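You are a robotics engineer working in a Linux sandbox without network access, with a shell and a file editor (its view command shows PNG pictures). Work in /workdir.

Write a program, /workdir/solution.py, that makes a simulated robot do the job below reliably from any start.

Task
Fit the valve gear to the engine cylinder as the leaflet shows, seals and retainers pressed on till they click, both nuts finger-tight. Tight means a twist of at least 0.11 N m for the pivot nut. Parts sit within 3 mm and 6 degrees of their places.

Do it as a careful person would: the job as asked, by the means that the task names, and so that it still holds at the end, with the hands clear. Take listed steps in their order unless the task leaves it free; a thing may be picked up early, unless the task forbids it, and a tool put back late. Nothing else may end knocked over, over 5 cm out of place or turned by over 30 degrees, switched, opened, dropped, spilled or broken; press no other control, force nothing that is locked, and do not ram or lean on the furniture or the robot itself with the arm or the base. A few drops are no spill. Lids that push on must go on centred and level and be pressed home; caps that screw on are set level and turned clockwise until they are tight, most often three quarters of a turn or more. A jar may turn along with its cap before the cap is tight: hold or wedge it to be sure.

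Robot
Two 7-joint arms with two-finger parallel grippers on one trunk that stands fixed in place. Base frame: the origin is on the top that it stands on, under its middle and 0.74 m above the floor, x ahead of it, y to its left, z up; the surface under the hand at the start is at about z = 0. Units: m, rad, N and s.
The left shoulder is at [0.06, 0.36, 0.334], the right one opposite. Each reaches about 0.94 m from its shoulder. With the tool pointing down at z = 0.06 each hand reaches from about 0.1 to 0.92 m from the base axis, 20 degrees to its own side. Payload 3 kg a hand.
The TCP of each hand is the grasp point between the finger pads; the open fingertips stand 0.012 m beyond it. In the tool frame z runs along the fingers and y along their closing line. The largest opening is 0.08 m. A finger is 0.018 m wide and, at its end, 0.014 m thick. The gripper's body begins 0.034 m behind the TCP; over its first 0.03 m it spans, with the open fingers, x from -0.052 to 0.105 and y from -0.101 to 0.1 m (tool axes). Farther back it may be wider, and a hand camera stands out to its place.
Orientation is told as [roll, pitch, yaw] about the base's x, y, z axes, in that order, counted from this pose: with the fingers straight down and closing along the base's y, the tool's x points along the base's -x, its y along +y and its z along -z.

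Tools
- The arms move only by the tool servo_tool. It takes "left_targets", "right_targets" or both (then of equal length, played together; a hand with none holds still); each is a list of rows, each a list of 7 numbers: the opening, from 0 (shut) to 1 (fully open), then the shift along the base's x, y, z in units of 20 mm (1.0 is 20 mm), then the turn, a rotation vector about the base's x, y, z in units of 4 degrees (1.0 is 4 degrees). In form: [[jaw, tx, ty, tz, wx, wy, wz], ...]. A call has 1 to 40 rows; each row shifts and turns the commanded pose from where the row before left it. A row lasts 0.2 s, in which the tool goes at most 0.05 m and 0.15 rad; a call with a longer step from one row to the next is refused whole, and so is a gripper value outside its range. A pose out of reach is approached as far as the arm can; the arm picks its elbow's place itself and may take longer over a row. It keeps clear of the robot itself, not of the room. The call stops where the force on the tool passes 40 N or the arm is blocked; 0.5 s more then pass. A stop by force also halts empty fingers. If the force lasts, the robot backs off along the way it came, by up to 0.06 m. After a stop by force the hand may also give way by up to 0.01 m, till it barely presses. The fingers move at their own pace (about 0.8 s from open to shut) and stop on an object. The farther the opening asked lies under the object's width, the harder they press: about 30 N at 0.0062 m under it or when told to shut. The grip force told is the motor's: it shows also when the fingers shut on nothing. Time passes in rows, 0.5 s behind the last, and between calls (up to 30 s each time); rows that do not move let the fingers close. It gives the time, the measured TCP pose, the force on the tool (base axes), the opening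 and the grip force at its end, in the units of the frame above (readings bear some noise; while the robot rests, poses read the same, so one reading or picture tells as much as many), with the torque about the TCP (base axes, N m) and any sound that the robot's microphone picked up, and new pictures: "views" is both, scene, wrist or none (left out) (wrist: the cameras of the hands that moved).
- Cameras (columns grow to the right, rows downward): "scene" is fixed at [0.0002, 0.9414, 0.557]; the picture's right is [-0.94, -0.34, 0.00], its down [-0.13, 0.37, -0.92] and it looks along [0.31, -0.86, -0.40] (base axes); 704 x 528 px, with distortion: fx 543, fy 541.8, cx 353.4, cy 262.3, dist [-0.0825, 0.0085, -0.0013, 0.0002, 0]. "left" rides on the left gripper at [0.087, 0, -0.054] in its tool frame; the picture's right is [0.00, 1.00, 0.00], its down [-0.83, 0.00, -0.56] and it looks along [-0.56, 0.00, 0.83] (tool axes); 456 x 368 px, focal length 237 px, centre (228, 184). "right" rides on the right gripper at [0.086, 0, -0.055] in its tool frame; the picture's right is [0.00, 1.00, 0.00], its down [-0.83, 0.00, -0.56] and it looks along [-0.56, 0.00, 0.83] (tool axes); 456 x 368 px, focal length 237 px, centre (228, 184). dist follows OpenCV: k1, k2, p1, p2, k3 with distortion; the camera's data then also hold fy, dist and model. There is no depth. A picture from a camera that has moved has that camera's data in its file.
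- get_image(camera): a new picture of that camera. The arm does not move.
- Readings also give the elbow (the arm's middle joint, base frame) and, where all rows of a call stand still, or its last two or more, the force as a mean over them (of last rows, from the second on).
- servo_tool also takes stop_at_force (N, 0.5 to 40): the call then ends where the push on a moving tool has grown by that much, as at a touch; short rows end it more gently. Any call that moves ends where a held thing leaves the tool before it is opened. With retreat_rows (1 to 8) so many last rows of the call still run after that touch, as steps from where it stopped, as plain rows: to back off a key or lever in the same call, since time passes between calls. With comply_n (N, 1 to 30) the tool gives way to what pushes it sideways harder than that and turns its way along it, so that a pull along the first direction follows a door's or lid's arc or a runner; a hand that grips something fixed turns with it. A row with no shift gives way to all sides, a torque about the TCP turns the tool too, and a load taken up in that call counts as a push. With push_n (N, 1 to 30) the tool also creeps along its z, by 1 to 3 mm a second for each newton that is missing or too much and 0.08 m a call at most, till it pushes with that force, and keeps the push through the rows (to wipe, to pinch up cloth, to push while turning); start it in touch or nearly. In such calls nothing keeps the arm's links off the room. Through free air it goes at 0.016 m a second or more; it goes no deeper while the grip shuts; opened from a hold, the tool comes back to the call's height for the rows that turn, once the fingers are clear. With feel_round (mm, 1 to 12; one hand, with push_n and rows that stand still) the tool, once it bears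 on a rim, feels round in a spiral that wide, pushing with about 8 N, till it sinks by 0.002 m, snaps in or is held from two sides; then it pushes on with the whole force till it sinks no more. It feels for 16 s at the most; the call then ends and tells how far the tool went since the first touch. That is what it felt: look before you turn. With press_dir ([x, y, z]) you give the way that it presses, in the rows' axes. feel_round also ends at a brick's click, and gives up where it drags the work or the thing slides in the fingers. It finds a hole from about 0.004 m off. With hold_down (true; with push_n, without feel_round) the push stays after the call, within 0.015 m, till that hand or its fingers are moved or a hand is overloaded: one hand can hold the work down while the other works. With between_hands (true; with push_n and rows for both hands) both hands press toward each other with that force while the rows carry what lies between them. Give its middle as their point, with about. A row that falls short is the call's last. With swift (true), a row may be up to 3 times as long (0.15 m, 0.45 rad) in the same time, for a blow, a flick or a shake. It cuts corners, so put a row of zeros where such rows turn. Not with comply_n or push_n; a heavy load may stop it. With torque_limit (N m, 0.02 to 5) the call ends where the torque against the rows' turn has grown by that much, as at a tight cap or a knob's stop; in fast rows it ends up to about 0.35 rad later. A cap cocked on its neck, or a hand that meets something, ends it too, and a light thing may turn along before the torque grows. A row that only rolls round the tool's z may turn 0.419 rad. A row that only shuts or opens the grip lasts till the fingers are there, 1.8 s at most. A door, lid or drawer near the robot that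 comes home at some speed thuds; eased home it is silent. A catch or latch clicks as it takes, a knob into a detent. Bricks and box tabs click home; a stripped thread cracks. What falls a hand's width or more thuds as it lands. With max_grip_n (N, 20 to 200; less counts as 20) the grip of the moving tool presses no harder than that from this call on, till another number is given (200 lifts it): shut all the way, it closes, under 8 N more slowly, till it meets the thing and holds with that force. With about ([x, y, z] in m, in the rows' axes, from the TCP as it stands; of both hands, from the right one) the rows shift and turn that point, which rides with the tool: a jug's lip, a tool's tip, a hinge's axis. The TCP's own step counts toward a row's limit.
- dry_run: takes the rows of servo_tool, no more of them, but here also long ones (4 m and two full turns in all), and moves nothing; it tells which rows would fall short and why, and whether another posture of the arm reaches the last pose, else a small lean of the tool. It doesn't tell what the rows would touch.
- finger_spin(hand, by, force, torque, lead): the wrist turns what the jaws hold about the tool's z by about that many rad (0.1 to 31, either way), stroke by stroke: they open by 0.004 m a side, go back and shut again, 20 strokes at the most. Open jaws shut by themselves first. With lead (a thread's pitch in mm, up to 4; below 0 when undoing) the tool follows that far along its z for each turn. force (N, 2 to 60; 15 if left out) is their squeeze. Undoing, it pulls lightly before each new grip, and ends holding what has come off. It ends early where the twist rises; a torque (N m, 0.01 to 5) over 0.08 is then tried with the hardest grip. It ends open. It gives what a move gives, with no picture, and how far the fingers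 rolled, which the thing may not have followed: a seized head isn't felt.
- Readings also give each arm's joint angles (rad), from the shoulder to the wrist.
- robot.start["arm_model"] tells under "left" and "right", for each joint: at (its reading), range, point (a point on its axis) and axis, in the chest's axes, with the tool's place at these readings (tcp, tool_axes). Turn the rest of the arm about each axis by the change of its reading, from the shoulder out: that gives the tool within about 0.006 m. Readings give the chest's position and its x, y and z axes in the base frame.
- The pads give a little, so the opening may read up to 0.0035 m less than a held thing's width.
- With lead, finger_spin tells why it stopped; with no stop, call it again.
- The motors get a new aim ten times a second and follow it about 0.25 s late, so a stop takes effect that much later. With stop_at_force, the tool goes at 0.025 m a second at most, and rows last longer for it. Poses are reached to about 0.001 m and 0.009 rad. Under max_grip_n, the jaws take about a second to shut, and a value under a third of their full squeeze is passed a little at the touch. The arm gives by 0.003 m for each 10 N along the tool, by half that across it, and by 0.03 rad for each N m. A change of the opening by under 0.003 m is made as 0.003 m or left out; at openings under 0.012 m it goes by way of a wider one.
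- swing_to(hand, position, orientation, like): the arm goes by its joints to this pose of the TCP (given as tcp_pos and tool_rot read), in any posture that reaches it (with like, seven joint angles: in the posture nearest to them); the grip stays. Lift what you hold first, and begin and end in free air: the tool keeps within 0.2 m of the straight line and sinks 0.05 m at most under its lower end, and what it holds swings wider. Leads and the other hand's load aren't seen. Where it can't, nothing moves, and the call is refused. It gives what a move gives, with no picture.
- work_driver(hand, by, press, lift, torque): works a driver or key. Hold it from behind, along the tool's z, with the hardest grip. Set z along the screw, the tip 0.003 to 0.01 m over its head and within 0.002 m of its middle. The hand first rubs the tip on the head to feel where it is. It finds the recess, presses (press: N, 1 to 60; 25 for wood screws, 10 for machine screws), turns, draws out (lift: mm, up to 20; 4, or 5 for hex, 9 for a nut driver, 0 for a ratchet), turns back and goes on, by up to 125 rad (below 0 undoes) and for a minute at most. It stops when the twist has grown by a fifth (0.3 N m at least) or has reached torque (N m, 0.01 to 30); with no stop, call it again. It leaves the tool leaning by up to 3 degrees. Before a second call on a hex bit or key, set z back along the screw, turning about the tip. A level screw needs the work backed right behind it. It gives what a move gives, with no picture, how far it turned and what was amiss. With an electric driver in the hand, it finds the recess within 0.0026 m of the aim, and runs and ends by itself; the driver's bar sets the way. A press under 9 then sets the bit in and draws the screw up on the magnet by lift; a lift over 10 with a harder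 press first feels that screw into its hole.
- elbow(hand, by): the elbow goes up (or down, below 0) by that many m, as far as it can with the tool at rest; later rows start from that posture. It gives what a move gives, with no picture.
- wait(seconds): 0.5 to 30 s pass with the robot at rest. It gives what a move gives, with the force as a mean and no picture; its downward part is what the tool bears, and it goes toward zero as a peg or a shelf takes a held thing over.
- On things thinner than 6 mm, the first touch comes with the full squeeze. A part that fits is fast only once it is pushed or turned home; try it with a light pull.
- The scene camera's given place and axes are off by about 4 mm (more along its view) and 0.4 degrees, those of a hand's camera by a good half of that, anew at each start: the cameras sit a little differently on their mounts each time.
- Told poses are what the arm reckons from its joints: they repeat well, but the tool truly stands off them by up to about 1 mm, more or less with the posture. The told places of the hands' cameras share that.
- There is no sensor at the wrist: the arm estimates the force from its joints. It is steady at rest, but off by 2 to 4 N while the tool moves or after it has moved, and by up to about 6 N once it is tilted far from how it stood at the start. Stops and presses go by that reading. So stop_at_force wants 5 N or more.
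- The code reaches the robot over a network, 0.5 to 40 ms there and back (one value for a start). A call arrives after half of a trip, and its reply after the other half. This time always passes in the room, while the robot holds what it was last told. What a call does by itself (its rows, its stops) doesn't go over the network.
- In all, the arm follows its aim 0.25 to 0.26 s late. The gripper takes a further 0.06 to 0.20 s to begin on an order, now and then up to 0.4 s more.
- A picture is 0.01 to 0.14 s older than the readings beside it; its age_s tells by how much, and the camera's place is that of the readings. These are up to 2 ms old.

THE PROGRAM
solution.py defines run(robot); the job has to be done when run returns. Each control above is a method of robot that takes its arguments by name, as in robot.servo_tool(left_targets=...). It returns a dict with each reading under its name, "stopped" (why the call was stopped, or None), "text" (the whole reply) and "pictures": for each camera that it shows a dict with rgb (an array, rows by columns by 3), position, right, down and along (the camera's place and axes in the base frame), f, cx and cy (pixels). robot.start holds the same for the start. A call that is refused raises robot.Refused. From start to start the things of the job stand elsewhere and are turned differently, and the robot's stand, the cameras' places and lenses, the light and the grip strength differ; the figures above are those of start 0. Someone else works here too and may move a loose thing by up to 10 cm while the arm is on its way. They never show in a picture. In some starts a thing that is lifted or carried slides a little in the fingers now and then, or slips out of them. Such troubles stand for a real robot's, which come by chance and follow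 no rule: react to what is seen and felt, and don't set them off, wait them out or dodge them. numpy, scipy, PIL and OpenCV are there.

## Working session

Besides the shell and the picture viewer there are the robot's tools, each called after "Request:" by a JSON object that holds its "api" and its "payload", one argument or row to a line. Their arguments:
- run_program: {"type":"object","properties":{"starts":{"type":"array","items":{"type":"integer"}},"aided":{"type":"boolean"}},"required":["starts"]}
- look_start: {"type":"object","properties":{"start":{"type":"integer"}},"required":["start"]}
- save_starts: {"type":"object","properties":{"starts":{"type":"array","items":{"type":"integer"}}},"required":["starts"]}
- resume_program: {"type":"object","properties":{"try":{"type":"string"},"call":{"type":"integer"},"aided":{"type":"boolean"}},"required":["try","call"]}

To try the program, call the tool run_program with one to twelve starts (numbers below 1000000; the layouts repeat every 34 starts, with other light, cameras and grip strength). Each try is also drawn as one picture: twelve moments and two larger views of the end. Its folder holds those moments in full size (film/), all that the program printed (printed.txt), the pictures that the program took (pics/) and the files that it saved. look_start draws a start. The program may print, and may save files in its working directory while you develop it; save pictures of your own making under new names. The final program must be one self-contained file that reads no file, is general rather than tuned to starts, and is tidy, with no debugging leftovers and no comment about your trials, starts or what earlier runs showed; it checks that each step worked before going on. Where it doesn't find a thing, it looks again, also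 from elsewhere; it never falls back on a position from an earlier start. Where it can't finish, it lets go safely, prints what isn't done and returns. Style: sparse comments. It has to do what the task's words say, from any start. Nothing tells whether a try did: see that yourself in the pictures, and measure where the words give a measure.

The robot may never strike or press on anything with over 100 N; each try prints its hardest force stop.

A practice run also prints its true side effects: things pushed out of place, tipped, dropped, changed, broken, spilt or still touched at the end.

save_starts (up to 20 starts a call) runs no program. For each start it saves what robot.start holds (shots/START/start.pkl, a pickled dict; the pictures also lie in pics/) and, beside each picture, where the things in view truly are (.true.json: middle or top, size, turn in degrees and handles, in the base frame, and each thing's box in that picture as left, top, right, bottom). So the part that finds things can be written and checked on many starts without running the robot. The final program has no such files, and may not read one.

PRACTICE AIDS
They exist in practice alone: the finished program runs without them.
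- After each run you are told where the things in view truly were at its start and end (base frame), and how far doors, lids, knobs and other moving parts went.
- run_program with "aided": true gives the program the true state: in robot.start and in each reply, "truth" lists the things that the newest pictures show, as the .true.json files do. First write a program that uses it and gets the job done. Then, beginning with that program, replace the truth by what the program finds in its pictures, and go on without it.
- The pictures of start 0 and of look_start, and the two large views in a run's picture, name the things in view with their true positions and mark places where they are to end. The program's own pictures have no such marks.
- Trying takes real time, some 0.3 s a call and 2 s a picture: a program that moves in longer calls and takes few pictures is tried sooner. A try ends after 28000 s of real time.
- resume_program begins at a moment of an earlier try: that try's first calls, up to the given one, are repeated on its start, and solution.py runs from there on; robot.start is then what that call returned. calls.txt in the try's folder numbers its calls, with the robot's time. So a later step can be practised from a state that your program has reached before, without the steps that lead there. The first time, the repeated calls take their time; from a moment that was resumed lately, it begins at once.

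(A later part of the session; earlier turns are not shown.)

```bash
cd /workdir; cat src/50_plan.py src/60_job.py
```

```text
FREE_AIR = 0.18
LEAST_GAP = 0.002
WORST_ENGINE = Pose((0.28, 0.5, 0))


def crowding(gap):
    return 0.02 * (max(0.0, 0.012 - gap) / MM) ** 2


class Bench:
    """What is known of the things round the robot."""

    def __init__(self):
        self.engine = self.holder = self.leaflet = None
        self.loose, self.fitted, self.clutter = [], [], np.zeros((0, 4))

    def free(self, kind):
        return [side for side in SIDES if (kind, side) not in self.fitted]

    def fixtures(self):
        pieces = TRUNK_PIECES + [moved(kind.solid, self.engine @ kind.place(side)) for kind, side in self.fitted]
        for some, pose in (ENGINE_PIECES, self.engine), (HOLDER_PIECES, self.holder), (LEAFLET_PIECES, self.leaflet):
            pieces += [moved(piece, pose) for piece in some if pose]
        return pieces

    def suspect(self):
        """The space above the clutter, where thin things may stand unseen."""
        feet = self.clutter[self.clutter[:, 2] < 0.01][::2, :3]
        return np.vstack([balls(feet + lift * UP, 0.025) for lift in (0.045, 0.09)])

    def solid(self, but=None):
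        room = np.r_[ROOM, FAR_LEAFLETS] + (*(self.engine or WORST_ENGINE).p[:2], 0, 0)
        return np.vstack([room, self.clutter, *self.fixtures()]
                         + [thing.solid for thing in self.loose if thing is not but])


LEANS = -0.55, 0.9


def setting_lean(load):
    """The hand's lean at which the held part is best set down, and how far off its rest it is then."""
    sine, _, cosine = load.pose.R[:, 2] * (1, 1, -1)
    wanted = np.arctan2(sine, cosine)
    if load.kind is ROD:
        wanted -= np.copysign(np.pi / 2, wanted + 0.2)
    lean = np.clip(wanted, *LEANS)
    rise = (attitude(0, lean) @ load.pose.R)[2, 2]
    return lean, np.arcsin(min(abs(rise), 1)) if load.kind is ROD else np.arccos(np.clip(rise, -1, 1))


class Grasp:
    """A way to take a thing; load is the thing in the tool's frame once the fingers are shut.

    The hand may stand turned by skew and shifted across its fingers, which then draw the thing in.
    """

    def __init__(self, thing, tcp, yaw, lean, skew=0.0, across=0.0):
        kind, axes = thing.kind, attitude(yaw, lean)
        self.width = np.ptp(thing.pose(kind.corners) @ axes[:, 1])
        self.opening = round(min(self.width + 0.013 + 2 * abs(across) + 0.04 * abs(skew), WIDEST), 3)
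        fingers, rest = hand_depth(axes, self.opening)
        tcp = tcp + UP * max(0.0, thing.lowest + max(fingers + 0.001, rest + 0.004) - tcp[2])
        self.load = Thing(kind, kind.squared(Pose(tcp, axes).inverse() @ thing.pose))
        self.tool = Pose(tcp + turn(0, 0, yaw + skew)[:, 1] * across, attitude(yaw + skew, lean))
        self.cost = 3 * abs(skew) + 40 * abs(across) + (2 * abs(lean) if thing.upright else 0.0)
        self.skew, self.direct, self.arm, self.joints, self.path = skew, False, None, None, None

    def swing_gap(self, solid):
        """The room left round a rod that the fingers have swung into line."""
        if self.load.kind is not ROD or not self.skew:
            return 1.0
        return gap_between(moved(self.load.solid[::2], self.tool), solid[solid[:, 2] - solid[:, 3] < 0.02]) + 0.003


def plain_grasps(thing):
    """Grasps in which the part can be fitted."""
    kind = thing.kind
    if thing.upright:
        period = np.pi if kind is ROCKER else kind.period or np.pi / 12
        for yaw, lean in itertools.product(np.arange(0, 6.28, period), (0, 0.25, -0.3, 0.5) if kind is ROD else (0,)):
            yield Grasp(thing, thing.pose(kind.hold * UP), thing.pose.yaw + yaw, lean)
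    elif kind is ROD:
        for way, lean in itertools.product((1, -1), (0.9, 0.8)):
            along = way * thing.pose.R[:, 2]
            yield Grasp(thing, thing.middle - 0.06 * along, np.arctan2(-along[1], -along[0]), lean)


def odd_grasp(thing, traits):
    """A grasp that serves to set a part upright, or to bring it out of a tight place.

    Its five traits go from -1 to 1.
    """
    kind, up = thing.kind, thing.pose.R[:, 2]
    heading, lean, along, across, skew = traits
    lean, yaw, lengthwise = np.clip(0.2 + 0.9 * lean, *LEANS), np.pi * heading, False
    if kind is ROCKER or abs(up[2]) < 0.99:
        quarters = 2 * round(heading) if kind is ROD else round(2 * heading)
        yaw = quarters * np.pi / 2 + (thing.pose.yaw if kind is ROCKER else np.arctan2(up[1], up[0]))
        skew *= 0.15 if quarters % 2 else {ROCKER: 0.5, ROD: 1.1}.get(kind, 0)
        lengthwise = kind in (ROCKER, ROD) and quarters % 2 == 0
    else:
        skew = 0.0
    along *= (0.056 if kind is ROD else 0.022) if lengthwise else 0.004
    axes = attitude(yaw, lean)
    spare = max(WIDEST - 0.014 - np.ptp(thing.pose(kind.corners) @ axes[:, 1]) - 0.04 * abs(skew), 0)
    tcp = thing.pose(kind.waist) - 0.006 * axes[:, 2] + along * turn(0, 0, yaw)[:, 0]
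    grasp = Grasp(thing, tcp, yaw, lean, skew, across * spare / 2)
    x, _, z = grasp.load.pose(kind.waist)
    off_pads = max(abs(x) - 0.007, z - 0.01, 0)
    grasp.cost += 40 * abs(along) if lengthwise else 150 * abs(along) + 800 * off_pads
    grasp.cost += 5 * max(setting_lean(grasp.load)[1] - 0.15, 0)
    return grasp


def descent(tool, top):
    lifts = [lift for lift in (0.2, 0.14, 0.09, 0.06, 0.035, 0.015, 0.0) if tool.p[2] + lift < top - 0.02]
    return [tool.raised(lift) for lift in [top - tool.p[2]] + lifts]


def travel_height(kind=None):
    return FREE_AIR + 0.025 + max(kind.hold if kind else 0.0, 0.02)


class Planner:
    def __init__(self, bench, arms):
        self.bench, self.arms = bench, arms
        self.attempt, self.failures = None, collections.deque(maxlen=16)

    def other(self, arm):
        return self.arms[1 - self.arms.index(arm)]

    def obstacles(self, arm, but=None):
        return np.r_[self.bench.solid(but), self.other(arm).parked]

    def note_failure(self):
        """Makes the last choice of arm, pose and posture, and those like it, dearer."""
        if self.attempt:
            self.failures.append(self.attempt)
        self.attempt = None

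    def way(self, arm, end, shunned):
        """Postures through which the arm swings to the end in free air, or None."""
        body, other, chance = arm.body, self.other(arm), np.random.default_rng(0)
        solid = np.r_[self.bench.solid(), other.body.solid(other.joints), AIR_FLOOR]
        solid = solid[solid[:, 2] + solid[:, 3] > FREE_AIR - 0.04]

        def leeway(joints):
            tool = body.forward(joints)[0]
            return min(hand_gap(tool, WIDEST, solid), body.links_gap(joints, solid),
                       gap_between(moved(arm.load.solid[::3], tool), solid) if arm.load else 1)

        def free(start, stop):
            return all(all(norm(joints - spot) > 0.07 for spot in shunned)
                       and leeway(joints) > min(0.01, *[gap + 0.01 * norm(joints - at) for at, gap in ends])
                       for joints in chance.permutation(np.linspace(start, stop, int(norm(stop - start) / 0.12) + 3)))

        ends = [(joints, leeway(joints) - 0.003) for joints in (arm.joints, end)]
        if free(arm.joints, end):
            return body.stages(arm.joints, end)
        trees = [[arm.joints]], [[end]]
        for spread in np.linspace(0.1, 0.8, 1500):
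            first, last = (tree[chance.integers(len(tree))][-1] for tree in trees)
            via = first + chance.random() * (last - first) + chance.normal(0, spread, 7)
            tool = body.forward(via)[0]
            if body.slack(via).min() < 0.08 or tool.R[2, 2] > -0.3 or tool.p[2] > 0.65 or leeway(via) < 0.012:
                continue
            links = [next((stops + [via] for stops in sorted(tree, key=lambda stops: norm(stops[-1] - via))[:3]
                           if free(stops[-1], via)), None) for tree in trees]
            if all(links):
                stops = [arm.joints]
                ahead = links[0][1:] + links[1][-2::-1]
                while ahead:
                    skip = next((k for k in range(len(ahead) - 1, 0, -1) if free(stops[-1], ahead[k])), 0)
                    stops, ahead = stops + body.stages(stops[-1], ahead[skip]), ahead[skip + 1:]
                return stops[1:]
            for tree, link in zip(trees, links):
                tree.extend([link] if link else [])
        return None

    def viewpoint(self, arms, target, ranges, yaws, leans):
        """The first of these ways to aim a camera at the target that is open: arm, path and posture."""
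        engine = self.bench.engine and self.bench.engine.inverse()
        solids = {arm: self.obstacles(arm) for arm in arms}
        for distance, lean, yaw, arm in itertools.product(ranges, leans, yaws, arms):
            axes = attitude(yaw, lean)
            eye = target - distance * axes @ arm.mount.R[:, 2]
            tool = Pose(eye - axes @ arm.mount.p, axes)
            if engine and target[2] < 0.05 and ENGINE.hides(engine([target]), engine(eye))[0]:
                continue
            path = descent(tool, travel_height()) if tool.p[2] < travel_height() - 0.02 else [tool]
            joints, cost = self.route(arm, path, WIDEST, solids[arm])
            if cost < 1.0:
                return arm, path, joints
        return None

    def posture(self, arm, poses, solid, most=np.inf):
        """The best posture to start from and its cost, to which earlier failures add up to most."""
        best, goal = (None, np.inf), poses[-1]
        for joints, strain in arm.body.routes(poses, solid):
            strain += min(most, sum(0.5 + (norm(turn_of(tool.R @ goal.R.T)) < 0.2) for other, tool, at in self.failures
                                    if other is arm and norm((tool.p - goal.p)[:2]) < 0.04
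                                    and np.abs(at - joints)[:4].max() < 0.8))
            best = min(best, (joints, strain), key=operator.itemgetter(1))
            if best[1] < 0.3:
                break
        return best

    def route(self, arm, poses, opening, solid):
        """The same, with the cost of the hand's coming close to things."""
        near_hand, gap = np.r_[solid, arm.body.stand], np.inf
        for pose in poses[::-1]:
            gap = min(gap, hand_gap(pose, opening, near_hand))
            if gap < LEAST_GAP:
                return None, np.inf
        joints, strain = self.posture(arm, poses, solid)
        return joints, strain + crowding(gap) + 2 * (hand_gap(poses[-1], opening, self.bench.suspect()) < 0)

    def fitting(self, arm, load, side):
        """The best turn of a held part on its post, with the posture above it and the cost."""
        kind, held, solid, options = load.kind, load.pose, self.obstacles(arm), []
        for yaw in (0.0,) if kind is ROCKER else (0.0, np.pi):
            tool = self.bench.engine @ kind.place(side) @ Pose.flat(0, 0, 0, yaw) @ held.inverse()
            joints, cost = self.posture(arm, descent(tool, travel_height(kind)), solid, 1.2)
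            if abs(tool.R[2, 0]) > 0.1 and hand_gap(tool, kind.width + 0.005, solid) < 0:
                cost = np.inf
            options.append((yaw, joints, cost + 0.6 * (tool.R[0, 0] > 0)))
        return min(options, key=lambda option: option[2])

    def surroundings(self, thing):
        solid = np.vstack([self.bench.solid(thing)] + [arm.body.stand for arm in self.arms])
        return solid[norm(solid[:, :3] - thing.middle) < 0.33 + solid[:, 3]]

    def roomy(self, thing, grasps):
        """The grasps that leave the hand room, each after the least that it can cost."""
        solid, options = self.surroundings(thing), []
        for grasp in grasps:
            if hand_gap(grasp.tool, grasp.opening, solid[::9]) > LEAST_GAP and grasp.swing_gap(solid) > LEAST_GAP:
                gap = min(hand_gap(grasp.tool, opening, solid)
                          for opening in np.arange(grasp.opening, min(grasp.width, grasp.opening - MM), -0.02))
                if gap > LEAST_GAP:
                    eye = grasp.tool.raised(0.035)(self.arms[0].mount.p)
                    local = self.bench.engine.inverse()
                    grasp.cost += 3 * ENGINE.hides(local([thing.middle]), local(eye))[0]
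                    options.append((grasp.cost + crowding(gap) + 0.1 * grasp.tool.R[0, 0], grasp))
        return sorted(options, key=lambda option: option[0])

    def direct_grasp(self, thing, side, busy):
        """The cheapest grasp in which the arm can go on to fit the part, or None."""
        options = self.roomy(thing, plain_grasps(thing))
        best, least, fittings = None, 3.5, {}
        for arm in sorted(self.arms, key=lambda arm: arm is not busy):
            solid = self.obstacles(arm, thing)
            for bound, grasp in options:
                key = arm.name, *grasp.load.pose.R.round(2).flat
                if key not in fittings:
                    fittings[key] = self.fitting(arm, grasp.load, side)[2]
                extra = fittings[key] + 0.3 * (arm is not busy)
                if bound + extra + 0.3 < least:
                    path = descent(grasp.tool, travel_height(thing.kind))
                    joints, cost = self.route(arm, path, grasp.opening, solid)
                    if grasp.cost + cost + extra < least:
                        best, least = grasp, grasp.cost + cost + extra
                        best.direct, best.arm, best.joints, best.path = True, arm, joints, path
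        return best

    def any_grasp(self, thing):
        """The cheapest grasp from which the part can be set down better, or None."""
        chance = np.random.default_rng(1)
        traits = chance.uniform(-1, 1, (3000, 5)) * (chance.random((3000, 5)) < (1, 1, 0.55, 0.55, 0.55))
        return self.cheapest(thing, [odd_grasp(thing, some) for some in traits]) \
            or self.cheapest(thing, self.wriggled(thing, traits, chance))

    def wriggled(self, thing, starts, chance):
        """Grasps for a very tight place: the roomiest of the starts, changed bit by bit for more room."""
        solid = self.surroundings(thing)

        def room(traits):
            grasp = odd_grasp(thing, traits)
            gap = min(hand_gap(grasp.tool, grasp.opening, solid), grasp.swing_gap(solid))
            return min(gap, 0.008) - 0.001 * grasp.cost

        for traits in sorted(starts, key=room)[-50:]:
            best = room(traits)
            for spread in np.linspace(0.3, 0.05, 80):
                trial = np.clip(traits + spread * chance.normal(size=5) * (0.1, 0.3, 1, 1, 1), -1, 1)
                best, traits = max((best, traits), (room(trial), trial), key=operator.itemgetter(0))
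            yield odd_grasp(thing, traits)

    def cheapest(self, thing, grasps):
        options = self.roomy(thing, grasps)
        options = options[:30] + options[30::max(1, len(options) // 80)]
        solids = {arm: self.obstacles(arm, thing) for arm in self.arms}
        best, least, barred = None, np.inf, []
        for (bound, grasp), arm in itertools.product(options, self.arms):
            path = descent(grasp.tool, travel_height(thing.kind))
< truncated lines 298-334 >
...2], some[:, :2]) - some[:, 3], 1) / wanted
                            for some, wanted in ((low, 0.04 + kind.patch[0] * MM / 2), (tall, 0.13))])
        reach = np.min([norm((spots - each.body.shoulder)[:, :2]) for each in self.arms], 0)
        merit = np.minimum(room, 1.1) - 0.3 * norm(spots - arm.pose.p) - 5 * np.maximum(0.33 - reach, 0)
        lean, options = setting_lean(load)[0], []
        for share, spot in itertools.product((1, 0.75, 0.4), spots[np.argsort(-merit)[:60:3]]):
            outward = spot - arm.body.shoulder
            for yaw in np.arctan2(outward[1], outward[0]) + np.array([0, 0.8, -0.8, 1.57, -1.57, 2.4, -2.4, np.pi]):
                axes = attitude(yaw, share * lean)
                tool = kind.standing(spot, axes @ load.pose.R) @ load.pose.inverse()
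                fingers, rest = hand_depth(axes, arm.opening + 0.012)
                tool = tool.raised(max(0.0, spot[2] + max(fingers, rest + 0.003) - tool.p[2]))
                path = descent(tool, travel_height(kind))
                joints, cost = self.route(arm, path, arm.opening + 0.012, solid)
                if cost > 0.8 or gap_between(moved(load.solid, tool), low) < 0.015:
                    continue
                thing = Thing(kind, kind.fallen(spot, tool.R @ load.pose.R))
                options.append((path, joints, thing))
                if len(options) > 20 or not (thing.upright or kind is ROD) or self.direct_grasp(thing, side, arm):
                    return options[0 if len(options) > 20 else -1]
        return options[0] if options else None


def way_left(arm, seat):
    """How far the held part is above its place on the post."""
    return seat.inverse()(arm.pose(arm.load.pose.p))[2] - arm.load.kind.rest


class Job(Scout):
    def pick(self, thing, grasp):
        arm, kind, planned, views = grasp.arm, thing.kind, thing.pose, []
        self.travel(arm, grasp.joints, grasp.path)
        arm.grip(grasp.opening)

        def sight():
            """Refines the part's pose; tells whether it may still be there."""
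            view = arm.look() if kind is ROD else self.masked([arm.look()], thing)[0]
            if kind is not ROD and not view.shows(thing):
                return True
            views.append(view)
            found, support = sight_thing(thing, views, twist=0.1 if kind.period or not thing.upright else 1e-6)
            say('  see', (found.middle - thing.middle) * 1000, support, round(overlap(found, view), 2), self.off(found))
            thing.pose = found.pose
            return support[-1] > 0.15 if kind is ROD else support[-1] + overlap(found, view) > 0.6

        there = True
        for pose in grasp.path[1:-2]:
            (arm.go if pose.p[2] > 0.14 else arm.creep)(thing.pose @ planned.inverse() @ pose)
            if pose.p[2] - grasp.tool.p[2] < 0.1 and abs(pose.p[2] - grasp.tool.p[2] - 0.06) > 0.01:
                there = sight()
        if not there:
            raise self.lost(thing, f"the {kind.name} is no longer there")
        tool = thing.pose @ planned.inverse() @ grasp.tool
        if hand_gap(tool, grasp.opening, self.bench.solid(thing)) < 0.0005:
            thing.moved = True
            raise Trouble("no room for the fingers")
        if not (arm.move(tool.raised(0.008), step=0.005, stop_at_force=10)
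                and arm.move(tool, step=0.002, stop_at_force=10)):
            raise self.lost(thing, "the fingers met something")
        sight()
        offset = arm.pose.inverse()(thing.middle) - grasp.tool.inverse()(planned(kind.middle))
        arm.grip(0)
        say('  grip', arm.opening, round(grasp.width, 4), offset * 1000)
        thing.moved = True
        if not -0.0045 < arm.opening - grasp.width < 0.002:
            arm.grip(grasp.opening)
            raise self.lost(thing, f"the fingers did not close on the {kind.name}")
        self.bench.loose.remove(thing)
        arm.load = Thing(kind, grasp.load.pose.shifted(offset * (1, 0, 1)))
        arm.load = sight_load(arm.load, arm.look())
        arm.withdraw()

    def set_down(self, arm):
        """Puts the held part on a free spot, as nearly upright as the hand allows."""
        staging = self.planner.staging(arm, self.bench.free(arm.load.kind)[0])
        if not staging:
            raise Trouble("no free spot on the bench")
        path, joints, thing = staging
        self.travel(arm, joints, path)
        arm.creep(path[-2])
        arm.move(path[-1], step=0.002, stop_at_force=7)
        arm.let_go(0.012)
        thing.moved = True
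        self.bench.loose.append(thing)
        arm.withdraw()
        say('  staged', thing.middle * 1000, rollof(thing), self.off(thing))

    def come_above(self, arm, load, side):
        """Brings the hand over the post. Gives the post's foot, turned as the part is to sit on it."""
        kind, views = load.kind, []
        yaw, joints, _ = self.planner.fitting(arm, load, side)
        if joints is None:
            raise Trouble("the post is out of reach")
        seat = kind.place(side, 0) @ Pose.flat(0, 0, 0, yaw)
        tool = arm.engine @ seat @ load.pose.inverse()
        self.travel(arm, joints, descent(tool.raised(kind.entry), travel_height(kind)))
        for lift in (0.045, 0.012):
            arm.go(tool.raised(kind.entry + lift))
            views.append(arm.look())
            if arm.load:
                views[-1].cover(moved(load.solid + (0, 0, 0, 0.001), views[-1].tool @ load.pose))
        engine = sight_engine(arm.engine, views, self.bench.fitted)
        say('  engine', (engine.p - arm.engine.p) * 1000)
        if arm.load:
            arm.load = sight_load(arm.load, views[-1])
            say('  held', self.off(Thing(kind, arm.pose @ arm.load.pose)))
        return engine @ seat

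    def put_on(self, arm, seat):
        """Gets the held part started on its post. A rod's tip swings far if it tilts in the fingers."""
        kind, held = arm.load.kind, arm.load.pose
        for miss in (0, 0.004, -0.004, 0.008, -0.008) if kind is ROD else (0, 0.001, -0.001):
            arm.settle(seat.shifted((miss, 0, kind.entry + 0.003)) @ held.inverse())
            if kind is NUT:
                arm.sink(0.011, 6)
            elif arm.sink(0.01, 7):
                arm.feel_round(3)
            height = kind.rest + way_left(arm, seat)
            say('  in', round((height - kind.entry) * 1000, 1), arm.stopped[:30], arm.heard)
            if height < kind.entry - 0.002:
                above = seat.raised(height - 0.01) @ held.inverse()
                if kind is ROD and norm((above.p - arm.aim.p)[:2]) > 0.002:
                    arm.move(arm.aim.raised(-0.005), above, step=0.002, stop_at_force=10)
                return
            arm.go(arm.aim.raised(0.006), step=0.003)
        raise Trouble(f"the {kind.name} does not go on")

    def slide_down(self, arm, seat):
        """Pushes the held part down its post and lets go; gives how far above its place it was then."""
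        snaps = arm.load.kind in (SEAL, RETAINER)
        if way_left(arm, seat) > 0.007:
            arm.sink(way_left(arm, seat) - 0.006, 12, step=0.004)
        say('  down', round(way_left(arm, seat) * 1000, 1), arm.stopped[:30])
        if way_left(arm, seat) < 0.009:
            arm.sink(way_left(arm, seat) + (0.015 if snaps else 0.008), 27 if snaps else 7)
        if way_left(arm, seat) > 0.0025 and not snaps:
            say('  feel', round(way_left(arm, seat) * 1000, 1))
            arm.feel_round(2)
        left = way_left(arm, seat)
        say('  home', round(left * 1000, 1), arm.stopped[:30], arm.heard)
        arm.let_go(0.006)
        return left

    def press(self, arm, kind, seat, left):
        """Presses a seal or retainer down with the fingertips, astride the valve's stem, till it clicks."""
        touch = seat @ Pose((0, 0, kind.rest + kind.height + 0.012), FINGERS_DOWN)
        for _ in range(3):
            if self.clicked():
                break
            arm.go(touch.raised(max(left, 0) + 0.007), step=0.005)
            arm.grip(0.009)
            if left > 0.003:
                arm.sink(left, 12, step=0.004)
            arm.sink(0.023, 34)
            left = arm.pose.p[2] - touch.p[2]
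            say('  pressed', (arm.pose.p - touch.p) * 1000, arm.heard)
        if arm.jaw < 0.012:
            arm.go(arm.aim.raised(0.012), step=0.005)
            arm.grip(0.02)
        return self.clicked()

    def clicked(self):
        return any("snap" in arm.heard for arm in self.arms)

    def tighten(self, arm, seat):
        """Runs the held nut down; tells whether it came tight, and no sooner than at the rocker arm."""
        start, turned = way_left(arm, seat), 0.0
        arm.load = None
        for _ in range(8):
            turned += arm.spin(by=31, force=15, torque=0.2, lead=PITCH)
            left = start - turned / (2 * np.pi) * PITCH * MM
            say('  spun', round(turned, 1), round(left * 1000, 1), arm.pose.p[2], arm.stopped[:40])
            if "nothing" in arm.stopped:
                break
            if "twist" in arm.stopped:
                if left < 0.003:
                    return True
                turned -= arm.spin(by=-min(turned + 1, 31), force=15, lead=-PITCH)
                arm.let_go(0.008)
            elif left < -0.008:
                break
            elif left < -0.003:
                arm.go(Pose(seat((0, 0, NUT.rest + NUT.hold + 0.003)), arm.aim.R), step=0.003)
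        return False

    def make_fast(self, arm, seat, side):
        """Brings home the held part that is on its post."""
        kind = arm.load.kind
        if kind is NUT:
            fast = self.tighten(arm, seat)
        elif kind in (SEAL, RETAINER):
            fast = self.press(arm, kind, seat, self.slide_down(arm, seat))
        else:
            self.slide_down(arm, seat)
        arm.move(arm.aim.raised(0.02), step=0.01)
        if kind in (SPRING, ROD, ROCKER):
            fast = self.seated(arm, kind, side)
        if not fast:
            raise Trouble(f"the {kind.name} is not home")
        self.bench.fitted.append((kind, side))
        self.planner.attempt = None
        for each in self.arms:
            each.heard = ""
        arm.withdraw()

    def choose(self, kind, side):
        """What to take next, and how: a part of the kind, or else one that lies in its way."""
        things = [thing for thing in self.bench.loose
                  if thing.kind is kind and (thing.merit > PLAIN or self.sought[-1] is kind)]
        for thing in sorted(things, key=lambda thing: (thing.merit > PLAIN, thing.moved), reverse=True):
            self.identify(thing)
            grasp = self.planner.direct_grasp(thing, side, self.busy) or self.planner.any_grasp(thing)
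            if grasp:
                return thing, grasp
        others = [other for other in self.bench.loose if other.kind not in (kind, ROD) and other.merit > PLAIN]
        gaps = [min((gap_between(other.solid, thing.solid) for thing in things), default=1) for other in others]
        for gap, other in sorted(zip(gaps, others), key=operator.itemgetter(0)):
            if gap < 0.04:
                self.identify(other)
                grasp = self.planner.any_grasp(other)
                if grasp:
                    return other, grasp
        raise Lost(f"no {kind.name} can be taken")

    def fit_one(self, kind):
        """Takes a part and fits it, or else sets it down where it is easier to take."""
        side = self.bench.free(kind)[0]
        thing, grasp = self.choose(kind, side)
        say(thing.kind.name, side, grasp.arm.name, grasp.direct, (thing.middle - self.bench.engine.p) * 1000, rollof(thing), 'lean %.2f' % np.arcsin(grasp.tool.R[2, 0]))
        arm = grasp.arm
        self.calibrate(arm)
        self.pick(thing, grasp)
        if grasp.direct:
            seat = self.come_above(arm, arm.load, side)
            self.put_on(arm, seat)
            self.make_fast(arm, seat, side)
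        else:
            self.set_down(arm)

    def take_up(self, arm, thing, side):
        """Takes hold again of a part that sits on its post but is not fast, and brings it home."""
        kind = thing.kind
        load = Thing(kind, Pose((0, 0, kind.hold), FINGERS_DOWN).inverse())
        seat = self.come_above(arm, load, side)
        arm.grip(kind.width + (0.007 if kind is SPRING else 0.011))
        tool = seat.raised(seat.inverse()(thing.pose.p)[2]) @ load.pose.inverse()
        if not arm.move(tool, step=0.003, stop_at_force=10):
            raise Trouble("the fingers met something")
        arm.grip(0)
        say('  regrip', arm.opening)
        if abs(arm.opening - kind.width) > 0.003:
            raise Lost(f"no {kind.name} is on the post")
        arm.load = load
        if kind is NUT and arm.move(tool.raised(0.02), step=0.002, stop_at_force=10):
            raise Trouble("the nut has not caught the thread")
        self.make_fast(arm, seat, side)

    def recover(self, kind, trouble):
        """Frees the hand and finds out where the parts are."""
        self.busy.withdraw()
        if self.busy.load:
            self.set_down(self.busy)
        if isinstance(trouble, Lost):
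            self.survey(kind)
        if self.short_of(kind):
            place = self.bench.engine.p
            arm = min(self.arms, key=lambda arm: norm(arm.body.shoulder - place) - 0.2 * (arm is self.busy))
            self.calibrate(arm)
            views = self.post_views(arm)
            for side in self.bench.free(kind) if views else ():
                thing = self.on_post(kind, side, views)
                if thing:
                    self.take_up(arm, thing, side)

    def fit_pair(self, kind):
        trouble = None
        for _ in range(30):
            if not self.bench.free(kind):
                return
            try:
                if trouble:
                    self.recover(kind, trouble)
                else:
                    self.fit_one(kind)
                trouble = None
            except (Trouble, self.busy.robot.Refused) as new:
                say('TROUBLE', new, self.busy.pose.p, self.busy.stopped[:60])
                if not isinstance(new, Slip):
                    self.planner.note_failure()
                trouble = trouble if isinstance(trouble, Lost) else new
        raise Trouble(f"the {kind.name} would not go on")

    def clear_off(self):
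        """Puts down what the hand still holds and parks the arm."""
        arm = self.busy
        with contextlib.suppress(Trouble, arm.robot.Refused):
            arm.withdraw()
            if arm.load:
                self.set_down(arm)
            self.travel(arm, HOME)


def run(robot):
    job = Job(robot)
    try:
        job.find_work()
        for kind in KINDS:
            job.fit_pair(kind)
    except (Trouble, robot.Refused) as trouble:
        print("Stopped:", trouble)
    job.clear_off()
    for kind in KINDS:
        if job.bench.free(kind):
            print(f"Not done: {len(job.bench.free(kind))} x {kind.name}")
```

```bash
cd /workdir; cut -c1-230 runs/037_start239/log.txt | sed -n 1,220p
```

```text
calib left [ 0.09  1.31 -4.48] [-3.59 -0.46  3.45] [ 2.92 -0.56  3.48] 0.20653486529312426 [0.8  0.79 0.83 0.81 0.83]
  holder [  79.86 -199.95   -0.34] [([0.51, 0.56]), ([0.48, 0.52])]
survey 8 [('roc', 0.79, 'T[3, 3, 1]/0'), ('roc', 0.87, 'T[0, 1, 0]/0'), ('sea', 0.82, 'T[0, 0, -1]/0'), ('sea', 0.84, 'T[0, 0, -1]/0'), ('spr', 0.76, 'T[-1, -1, -1]/0'), ('spr', 0.78, 'T[-3, -3, -1]/0'), ('nut', 0.75, 'T[0, -1, -1
push rod -21 left True [  79.89 -176.11   69.91] 0 lean 0.00
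  see [ 0.19 -0.14  0.  ] [0.48] 0.12 T[1, 0, -1]/0
  see [ 0.05 -0.04  0.06] [0.48 0.52] 0.16 T[1, 0, -1]/0
  see [ 0.02  0.02 -0.02] [0.48 0.53 0.52] 0.2 T[1, 0, -1]/0
  grip 0.0053 0.006 [0.24 0.51 0.13]
  load [(([-0.13, -0.12, -0.01]), (0.45))]
   !! 51 servo_tool ['heard: thud']
DROPPED push rod [ 0.39 -0.03  0.33]
TROUBLE dropped on purpose [ 0.39 -0.03  0.33] 
  holder [  79.48 -200.      0.15] [([0.51, 0.59]), ([0.1 , 0.08])]
survey 6 [('roc', 0.79, 'T[0, 1, 0]/0'), ('roc', 0.82, 'T[3, 3, 1]/0'), ('sea', 0.83, 'T[0, 0, -1]/0'), ('sea', 0.84, 'T[0, 0, -1]/0'), ('spr', 0.74, 'T[-1, -1, -1]/0'), ('spr', 0.75, 'T[-3, -3, -1]/0'), ('nut', 0.73, 'T[0, -1, -1
  lies 0 [(95, 0.91)] T[1, -1, -1]/84
  lies 2 [(90, 0.85)] T[2, 2, -7]/84
  lies 3 [(99, 0.81)] T[-1, 0, 2]/84
  support push rod 3 0.81 0.4457653535650117
push rod -21 left False [102.46 -98.67  12.47] 99 lean -0.01
  see [-0.91 -1.14 -0.03] [0.5] 0.56 T[-2, -1, 2]/84
  see [ 0.4   1.69 -0.18] [0.63 0.65] 0.57 T[-1, 1, 2]/84
  see [-0.06  0.04 -0.4 ] [0.66 0.71 0.54] 0.56 T[-1, 1, 1]/84
  grip 0.0047 0.006 [-0.73  0.54  0.74]
  load [(([-0.17, -0.07,  0.  ]), (0.51))]
  staged [380.56 340.17   2.62] 90 T[0, -2, 0]/90
push rod -21 left True [  79.64 -224.08   70.47] 0 lean 0.00
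  see [0.36 0.17 0.01] [0.42] 0.11 T[1, 0, -1]/0
  see [-0.14 -0.12 -0.18] [0.44 0.48] 0.17 T[0, 0, -1]/0
  see [ 0.05 -0.13  0.02] [0.43 0.48 0.48] 0.18 T[1, 0, -1]/0
  grip 0.0053 0.006 [ 0.77 -0.26  0.26]
  load [(([ 0.11, -0.25,  0.01]), (0.48))]
  engine [-0.2  -0.21  0.18]
  load [(([-0.07,  0.07,  0.  ]), (0.79))]
  held T[1, 0, -1]/0
  in -7.2  thud
  down 6.5 
  home -0.2 stopped in row 10 (left hand): thud
  rod end -21 [0.73]
  lies 0 [(90, 0.04)] T[0, -2, 0]/90
   !! 141 servo_tool ["left hand out of reach, approached as far as the arm can: row 1 (row 1: the arm would meet the robot's body; short by 0.003 m and "]
calib right [ 1.21  1.58 -0.83] [-2.6   0.98 -3.56] [-1.33  0.53 -0.29] -1.0558470852789787 [0.58 0.68 0.69 0.68 0.56]
  lies 2 [(90, 0.79)] T[-4, -2, 0]/90
  lies 3 [(90, 1.22)] T[-1, 0, -1]/90
  support push rod 3 1.22 0.5216919087435282
push rod 21 left True [ 39.65 262.09   2.45] 90 lean 0.80
  see [ 2.65 -0.18 -0.02] [0.59] 0.48 T[2, 0, -1]/90
  see [ 0.12 -0.15 -0.06] [0.6  0.65] 0.59 T[2, 0, -1]/90
  see [ 0.   -0.12 -0.01] [0.59 0.65 0.63] 0.57 T[2, 0, -1]/90
  grip 0.0047 0.006 [-0.3   0.25  0.35]
  load [(([ 0.  , -0.57, -0.  ]), (0.49))]
   !! 184 servo_tool ['stopped in row 5 (left hand): the held thing left the tool; the commanded pose is now the measured one']
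TROUBLE a part slipped out of the fingers [0.39 0.4  0.09] stopped in row 5 (left hand): the held thing left the tool; 
  holder [  79.57 -200.22   -0.94] [([0.1 , 0.13]), ([0.1 , 0.11])]
survey 6 [('roc', 0.78, 'T[3, 3, 1]/0'), ('roc', 0.84, 'T[0, 1, 0]/0'), ('sea', 0.85, 'T[0, 0, -1]/0'), ('sea', 0.85, 'T[0, 0, -1]/0'), ('spr', 0.77, 'T[-1, -1, -1]/0'), ('spr', 0.83, 'T[-3, -3, -1]/0'), ('nut', 0.75, 'T[0, 0, -1]
  lies 0 [(90, 1.03)] T[-3, -1, 0]/90
  lies 2 [(90, 1.1)] T[1, 0, 0]/90
  lies 3 [(90, 1.0)] T[1, 2, 0]/90
  support push rod 3 1.0 0.5838636298891436
push rod 21 right False [ 43.43 265.82   3.42] 90 lean 0.00
  see [-0.88  0.35 -0.03] [0.48] 0.74 T[0, 2, 0]/90
  see [ 0.02  0.61 -0.09] [0.48 0.45] 0.75 T[0, 3, 0]/90
  see [-0.38  0.08 -0.06] [0.25 0.53 0.59] 0.78 T[0, 3, 0]/90
  grip 0.0047 0.006 [0.29 0.25 0.13]
  load [(([0.11, 0.35, 0.  ]), (0.56))]
   !! 246 servo_tool ['heard: thud']
DROPPED push rod [0.36 0.22 0.33]
TROUBLE dropped on purpose [0.36 0.22 0.33] 
  holder [  78.43 -199.52   -0.71] [([0.12, 0.14]), ([0.12, 0.11])]
survey 6 [('roc', 0.71, 'T[3, 3, 1]/0'), ('roc', 0.8, 'T[-2, 1, 0]/0'), ('sea', 0.77, 'T[-2, 0, -1]/0'), ('sea', 0.78, 'T[-2, 0, -1]/0'), ('spr', 0.66, 'T[-2, -1, -1]/0'), ('spr', 0.72, 'T[-3, -1, -1]/0'), ('nut', 0.79, 'T[-2, 0, 
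  lies 0 [(90, 1.08)] T[-3, 1, 1]/90
  lies 2 [(90, 1.23)] T[0, 1, 0]/90
  support push rod 2 1.23 0.45155638202324344
push rod 21 right False [ 22.48 141.     3.42] 90 lean 0.41
  see [ 0.07 -0.18 -0.03] [0.67] 0.6 T[0, 1, 0]/90
  see [ 0.1   0.11 -0.14] [0.62 0.49] 0.7 T[0, 1, 0]/90
  see [-0.15  0.03 -0.1 ] [0.71 0.51 0.37] 0.74 T[0, 1, 0]/90
  grip 0.0047 0.006 [-0.22 -0.24  0.31]
  load [(([0.62, 0.49, 0.02]), (0.51))]
  staged [400.55 380.18   2.62] 90 T[0, -1, 0]/90
  lies 0 [(90, 0.06)] T[-1, -1, 0]/90
  lies 2 [(90, 1.17)] T[-1, 0, 0]/90
  support push rod 2 1.17 0.5256243319072798
push rod 21 left False [ 59.01 301.23   3.09] 90 lean 0.02
  see [ 1.51 -0.25 -0.04] [0.52] 0.6 T[0, 0, 0]/90
  see [ 0.72 -0.29 -0.25] [0.57 0.72] 0.66 T[1, 0, -1]/90
  see [ 0.22  0.01 -0.09] [0.57 0.69 0.61] 0.74 T[1, 0, -1]/90
  grip 0.0047 0.006 [ 0.09 -0.56  0.38]
  load [(([-0.17, -0.16,  0.01]), (0.55))]
  staged [400.55 380.18   2.62] 90 T[1, 0, 0]/90
  lies 0 [(90, 0.04)] T[1, 0, 0]/90
  lies 2 [(90, 0.91)] T[0, -2, 0]/90
  lies 3 [(90, 1.11)] T[1, 1, 0]/90
  support push rod 3 1.11 0.5205520550651
push rod 21 left False [ 60.32 300.53   3.42] 90 lean 0.01
  see [-0.19 -0.3  -0.04] [0.59] 0.6 T[1, 0, 0]/90
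  see [-0.1   0.41 -0.29] [0.49 0.53] 0.57 T[1, 1, 0]/90
  see [ 0.08 -0.03 -0.24] [0.5  0.51 0.41] 0.6 T[1, 1, -1]/90
  grip 0.0047 0.006 [0.62 0.01 0.56]
  load [(([ 0.24, -0.15,  0.  ]), (0.61))]
  staged [400.55 380.18   2.62] 90 T[0, 0, 0]/90
  lies 0 [(90, 0.04)] T[0, 0, 0]/90
  lies 2 [(90, 0.94)] T[-1, -2, 0]/90
  lies 3 [(90, 1.09)] T[1, 1, 0]/90
  support push rod 3 1.09 0.5176175734936989
push rod 21 left False [ 61.14 300.6    3.16] 90 lean 0.01
  see [-0.29  0.6  -0.11] [0.52] 0.53 T[0, 1, 0]/90
  see [ 0.12 -0.3  -0.37] [0.54 0.56] 0.54 T[1, 1, -1]/90
  see [ 0.05 -0.04 -0.12] [0.53 0.56 0.42] 0.64 T[1, 1, -1]/90
   !! 416 servo_tool ['stopped in row 1 (left hand): the force on the tool passed its limit at 40 N (the readings are from after the stop); the commanded']
  grip 0.0164 0.006 [ 0.18 -0.05  0.64]
TROUBLE the fingers did not close on the push rod [0.4  0.38 0.01] 
  holder [  79.82 -199.96   -0.6 ] [([0.08, 0.12]), ([0.11, 0.1 ])]
survey 6 [('roc', 0.81, 'T[3, 3, 1]/0'), ('roc', 0.87, 'T[0, 1, 0]/0'), ('sea', 0.83, 'T[0, 0, -1]/0'), ('sea', 0.84, 'T[0, 0, -1]/0'), ('spr', 0.75, 'T[-1, -1, -1]/0'), ('spr', 0.78, 'T[-3, -3, -1]/0'), ('nut', 0.75, 'T[0, -1, -1
  lies 0 [(90, 1.21)] T[1, 0, 0]/90
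  lies 2 [(90, 0.88)] T[-2, -1, 0]/90
  lies 3 [(90, 1.09)] T[0, 1, 0]/90
  support push rod 3 1.09 0.5238773713050167
push rod 21 left False [ 60.31 301.57   2.92] 90 lean 0.09
  see [ 0.35  0.23 -0.06] [0.61] 0.58 T[0, 1, -1]/90
  see [-0.12 -0.19 -0.32] [0.63 0.51] 0.63 T[0, 1, -1]/90
  see [ 0.02 -0.12 -0.1 ] [0.53 0.54 0.64] 0.83 T[0, 1, -1]/90
  grip 0.0047 0.006 [ 0.56 -0.15  0.41]
  load [(([-0.49, -0.15, -0.04]), (0.6))]
  staged [400.55 380.18   2.62] 90 T[0, 1, 0]/90
MEM 258 CPU 90
```

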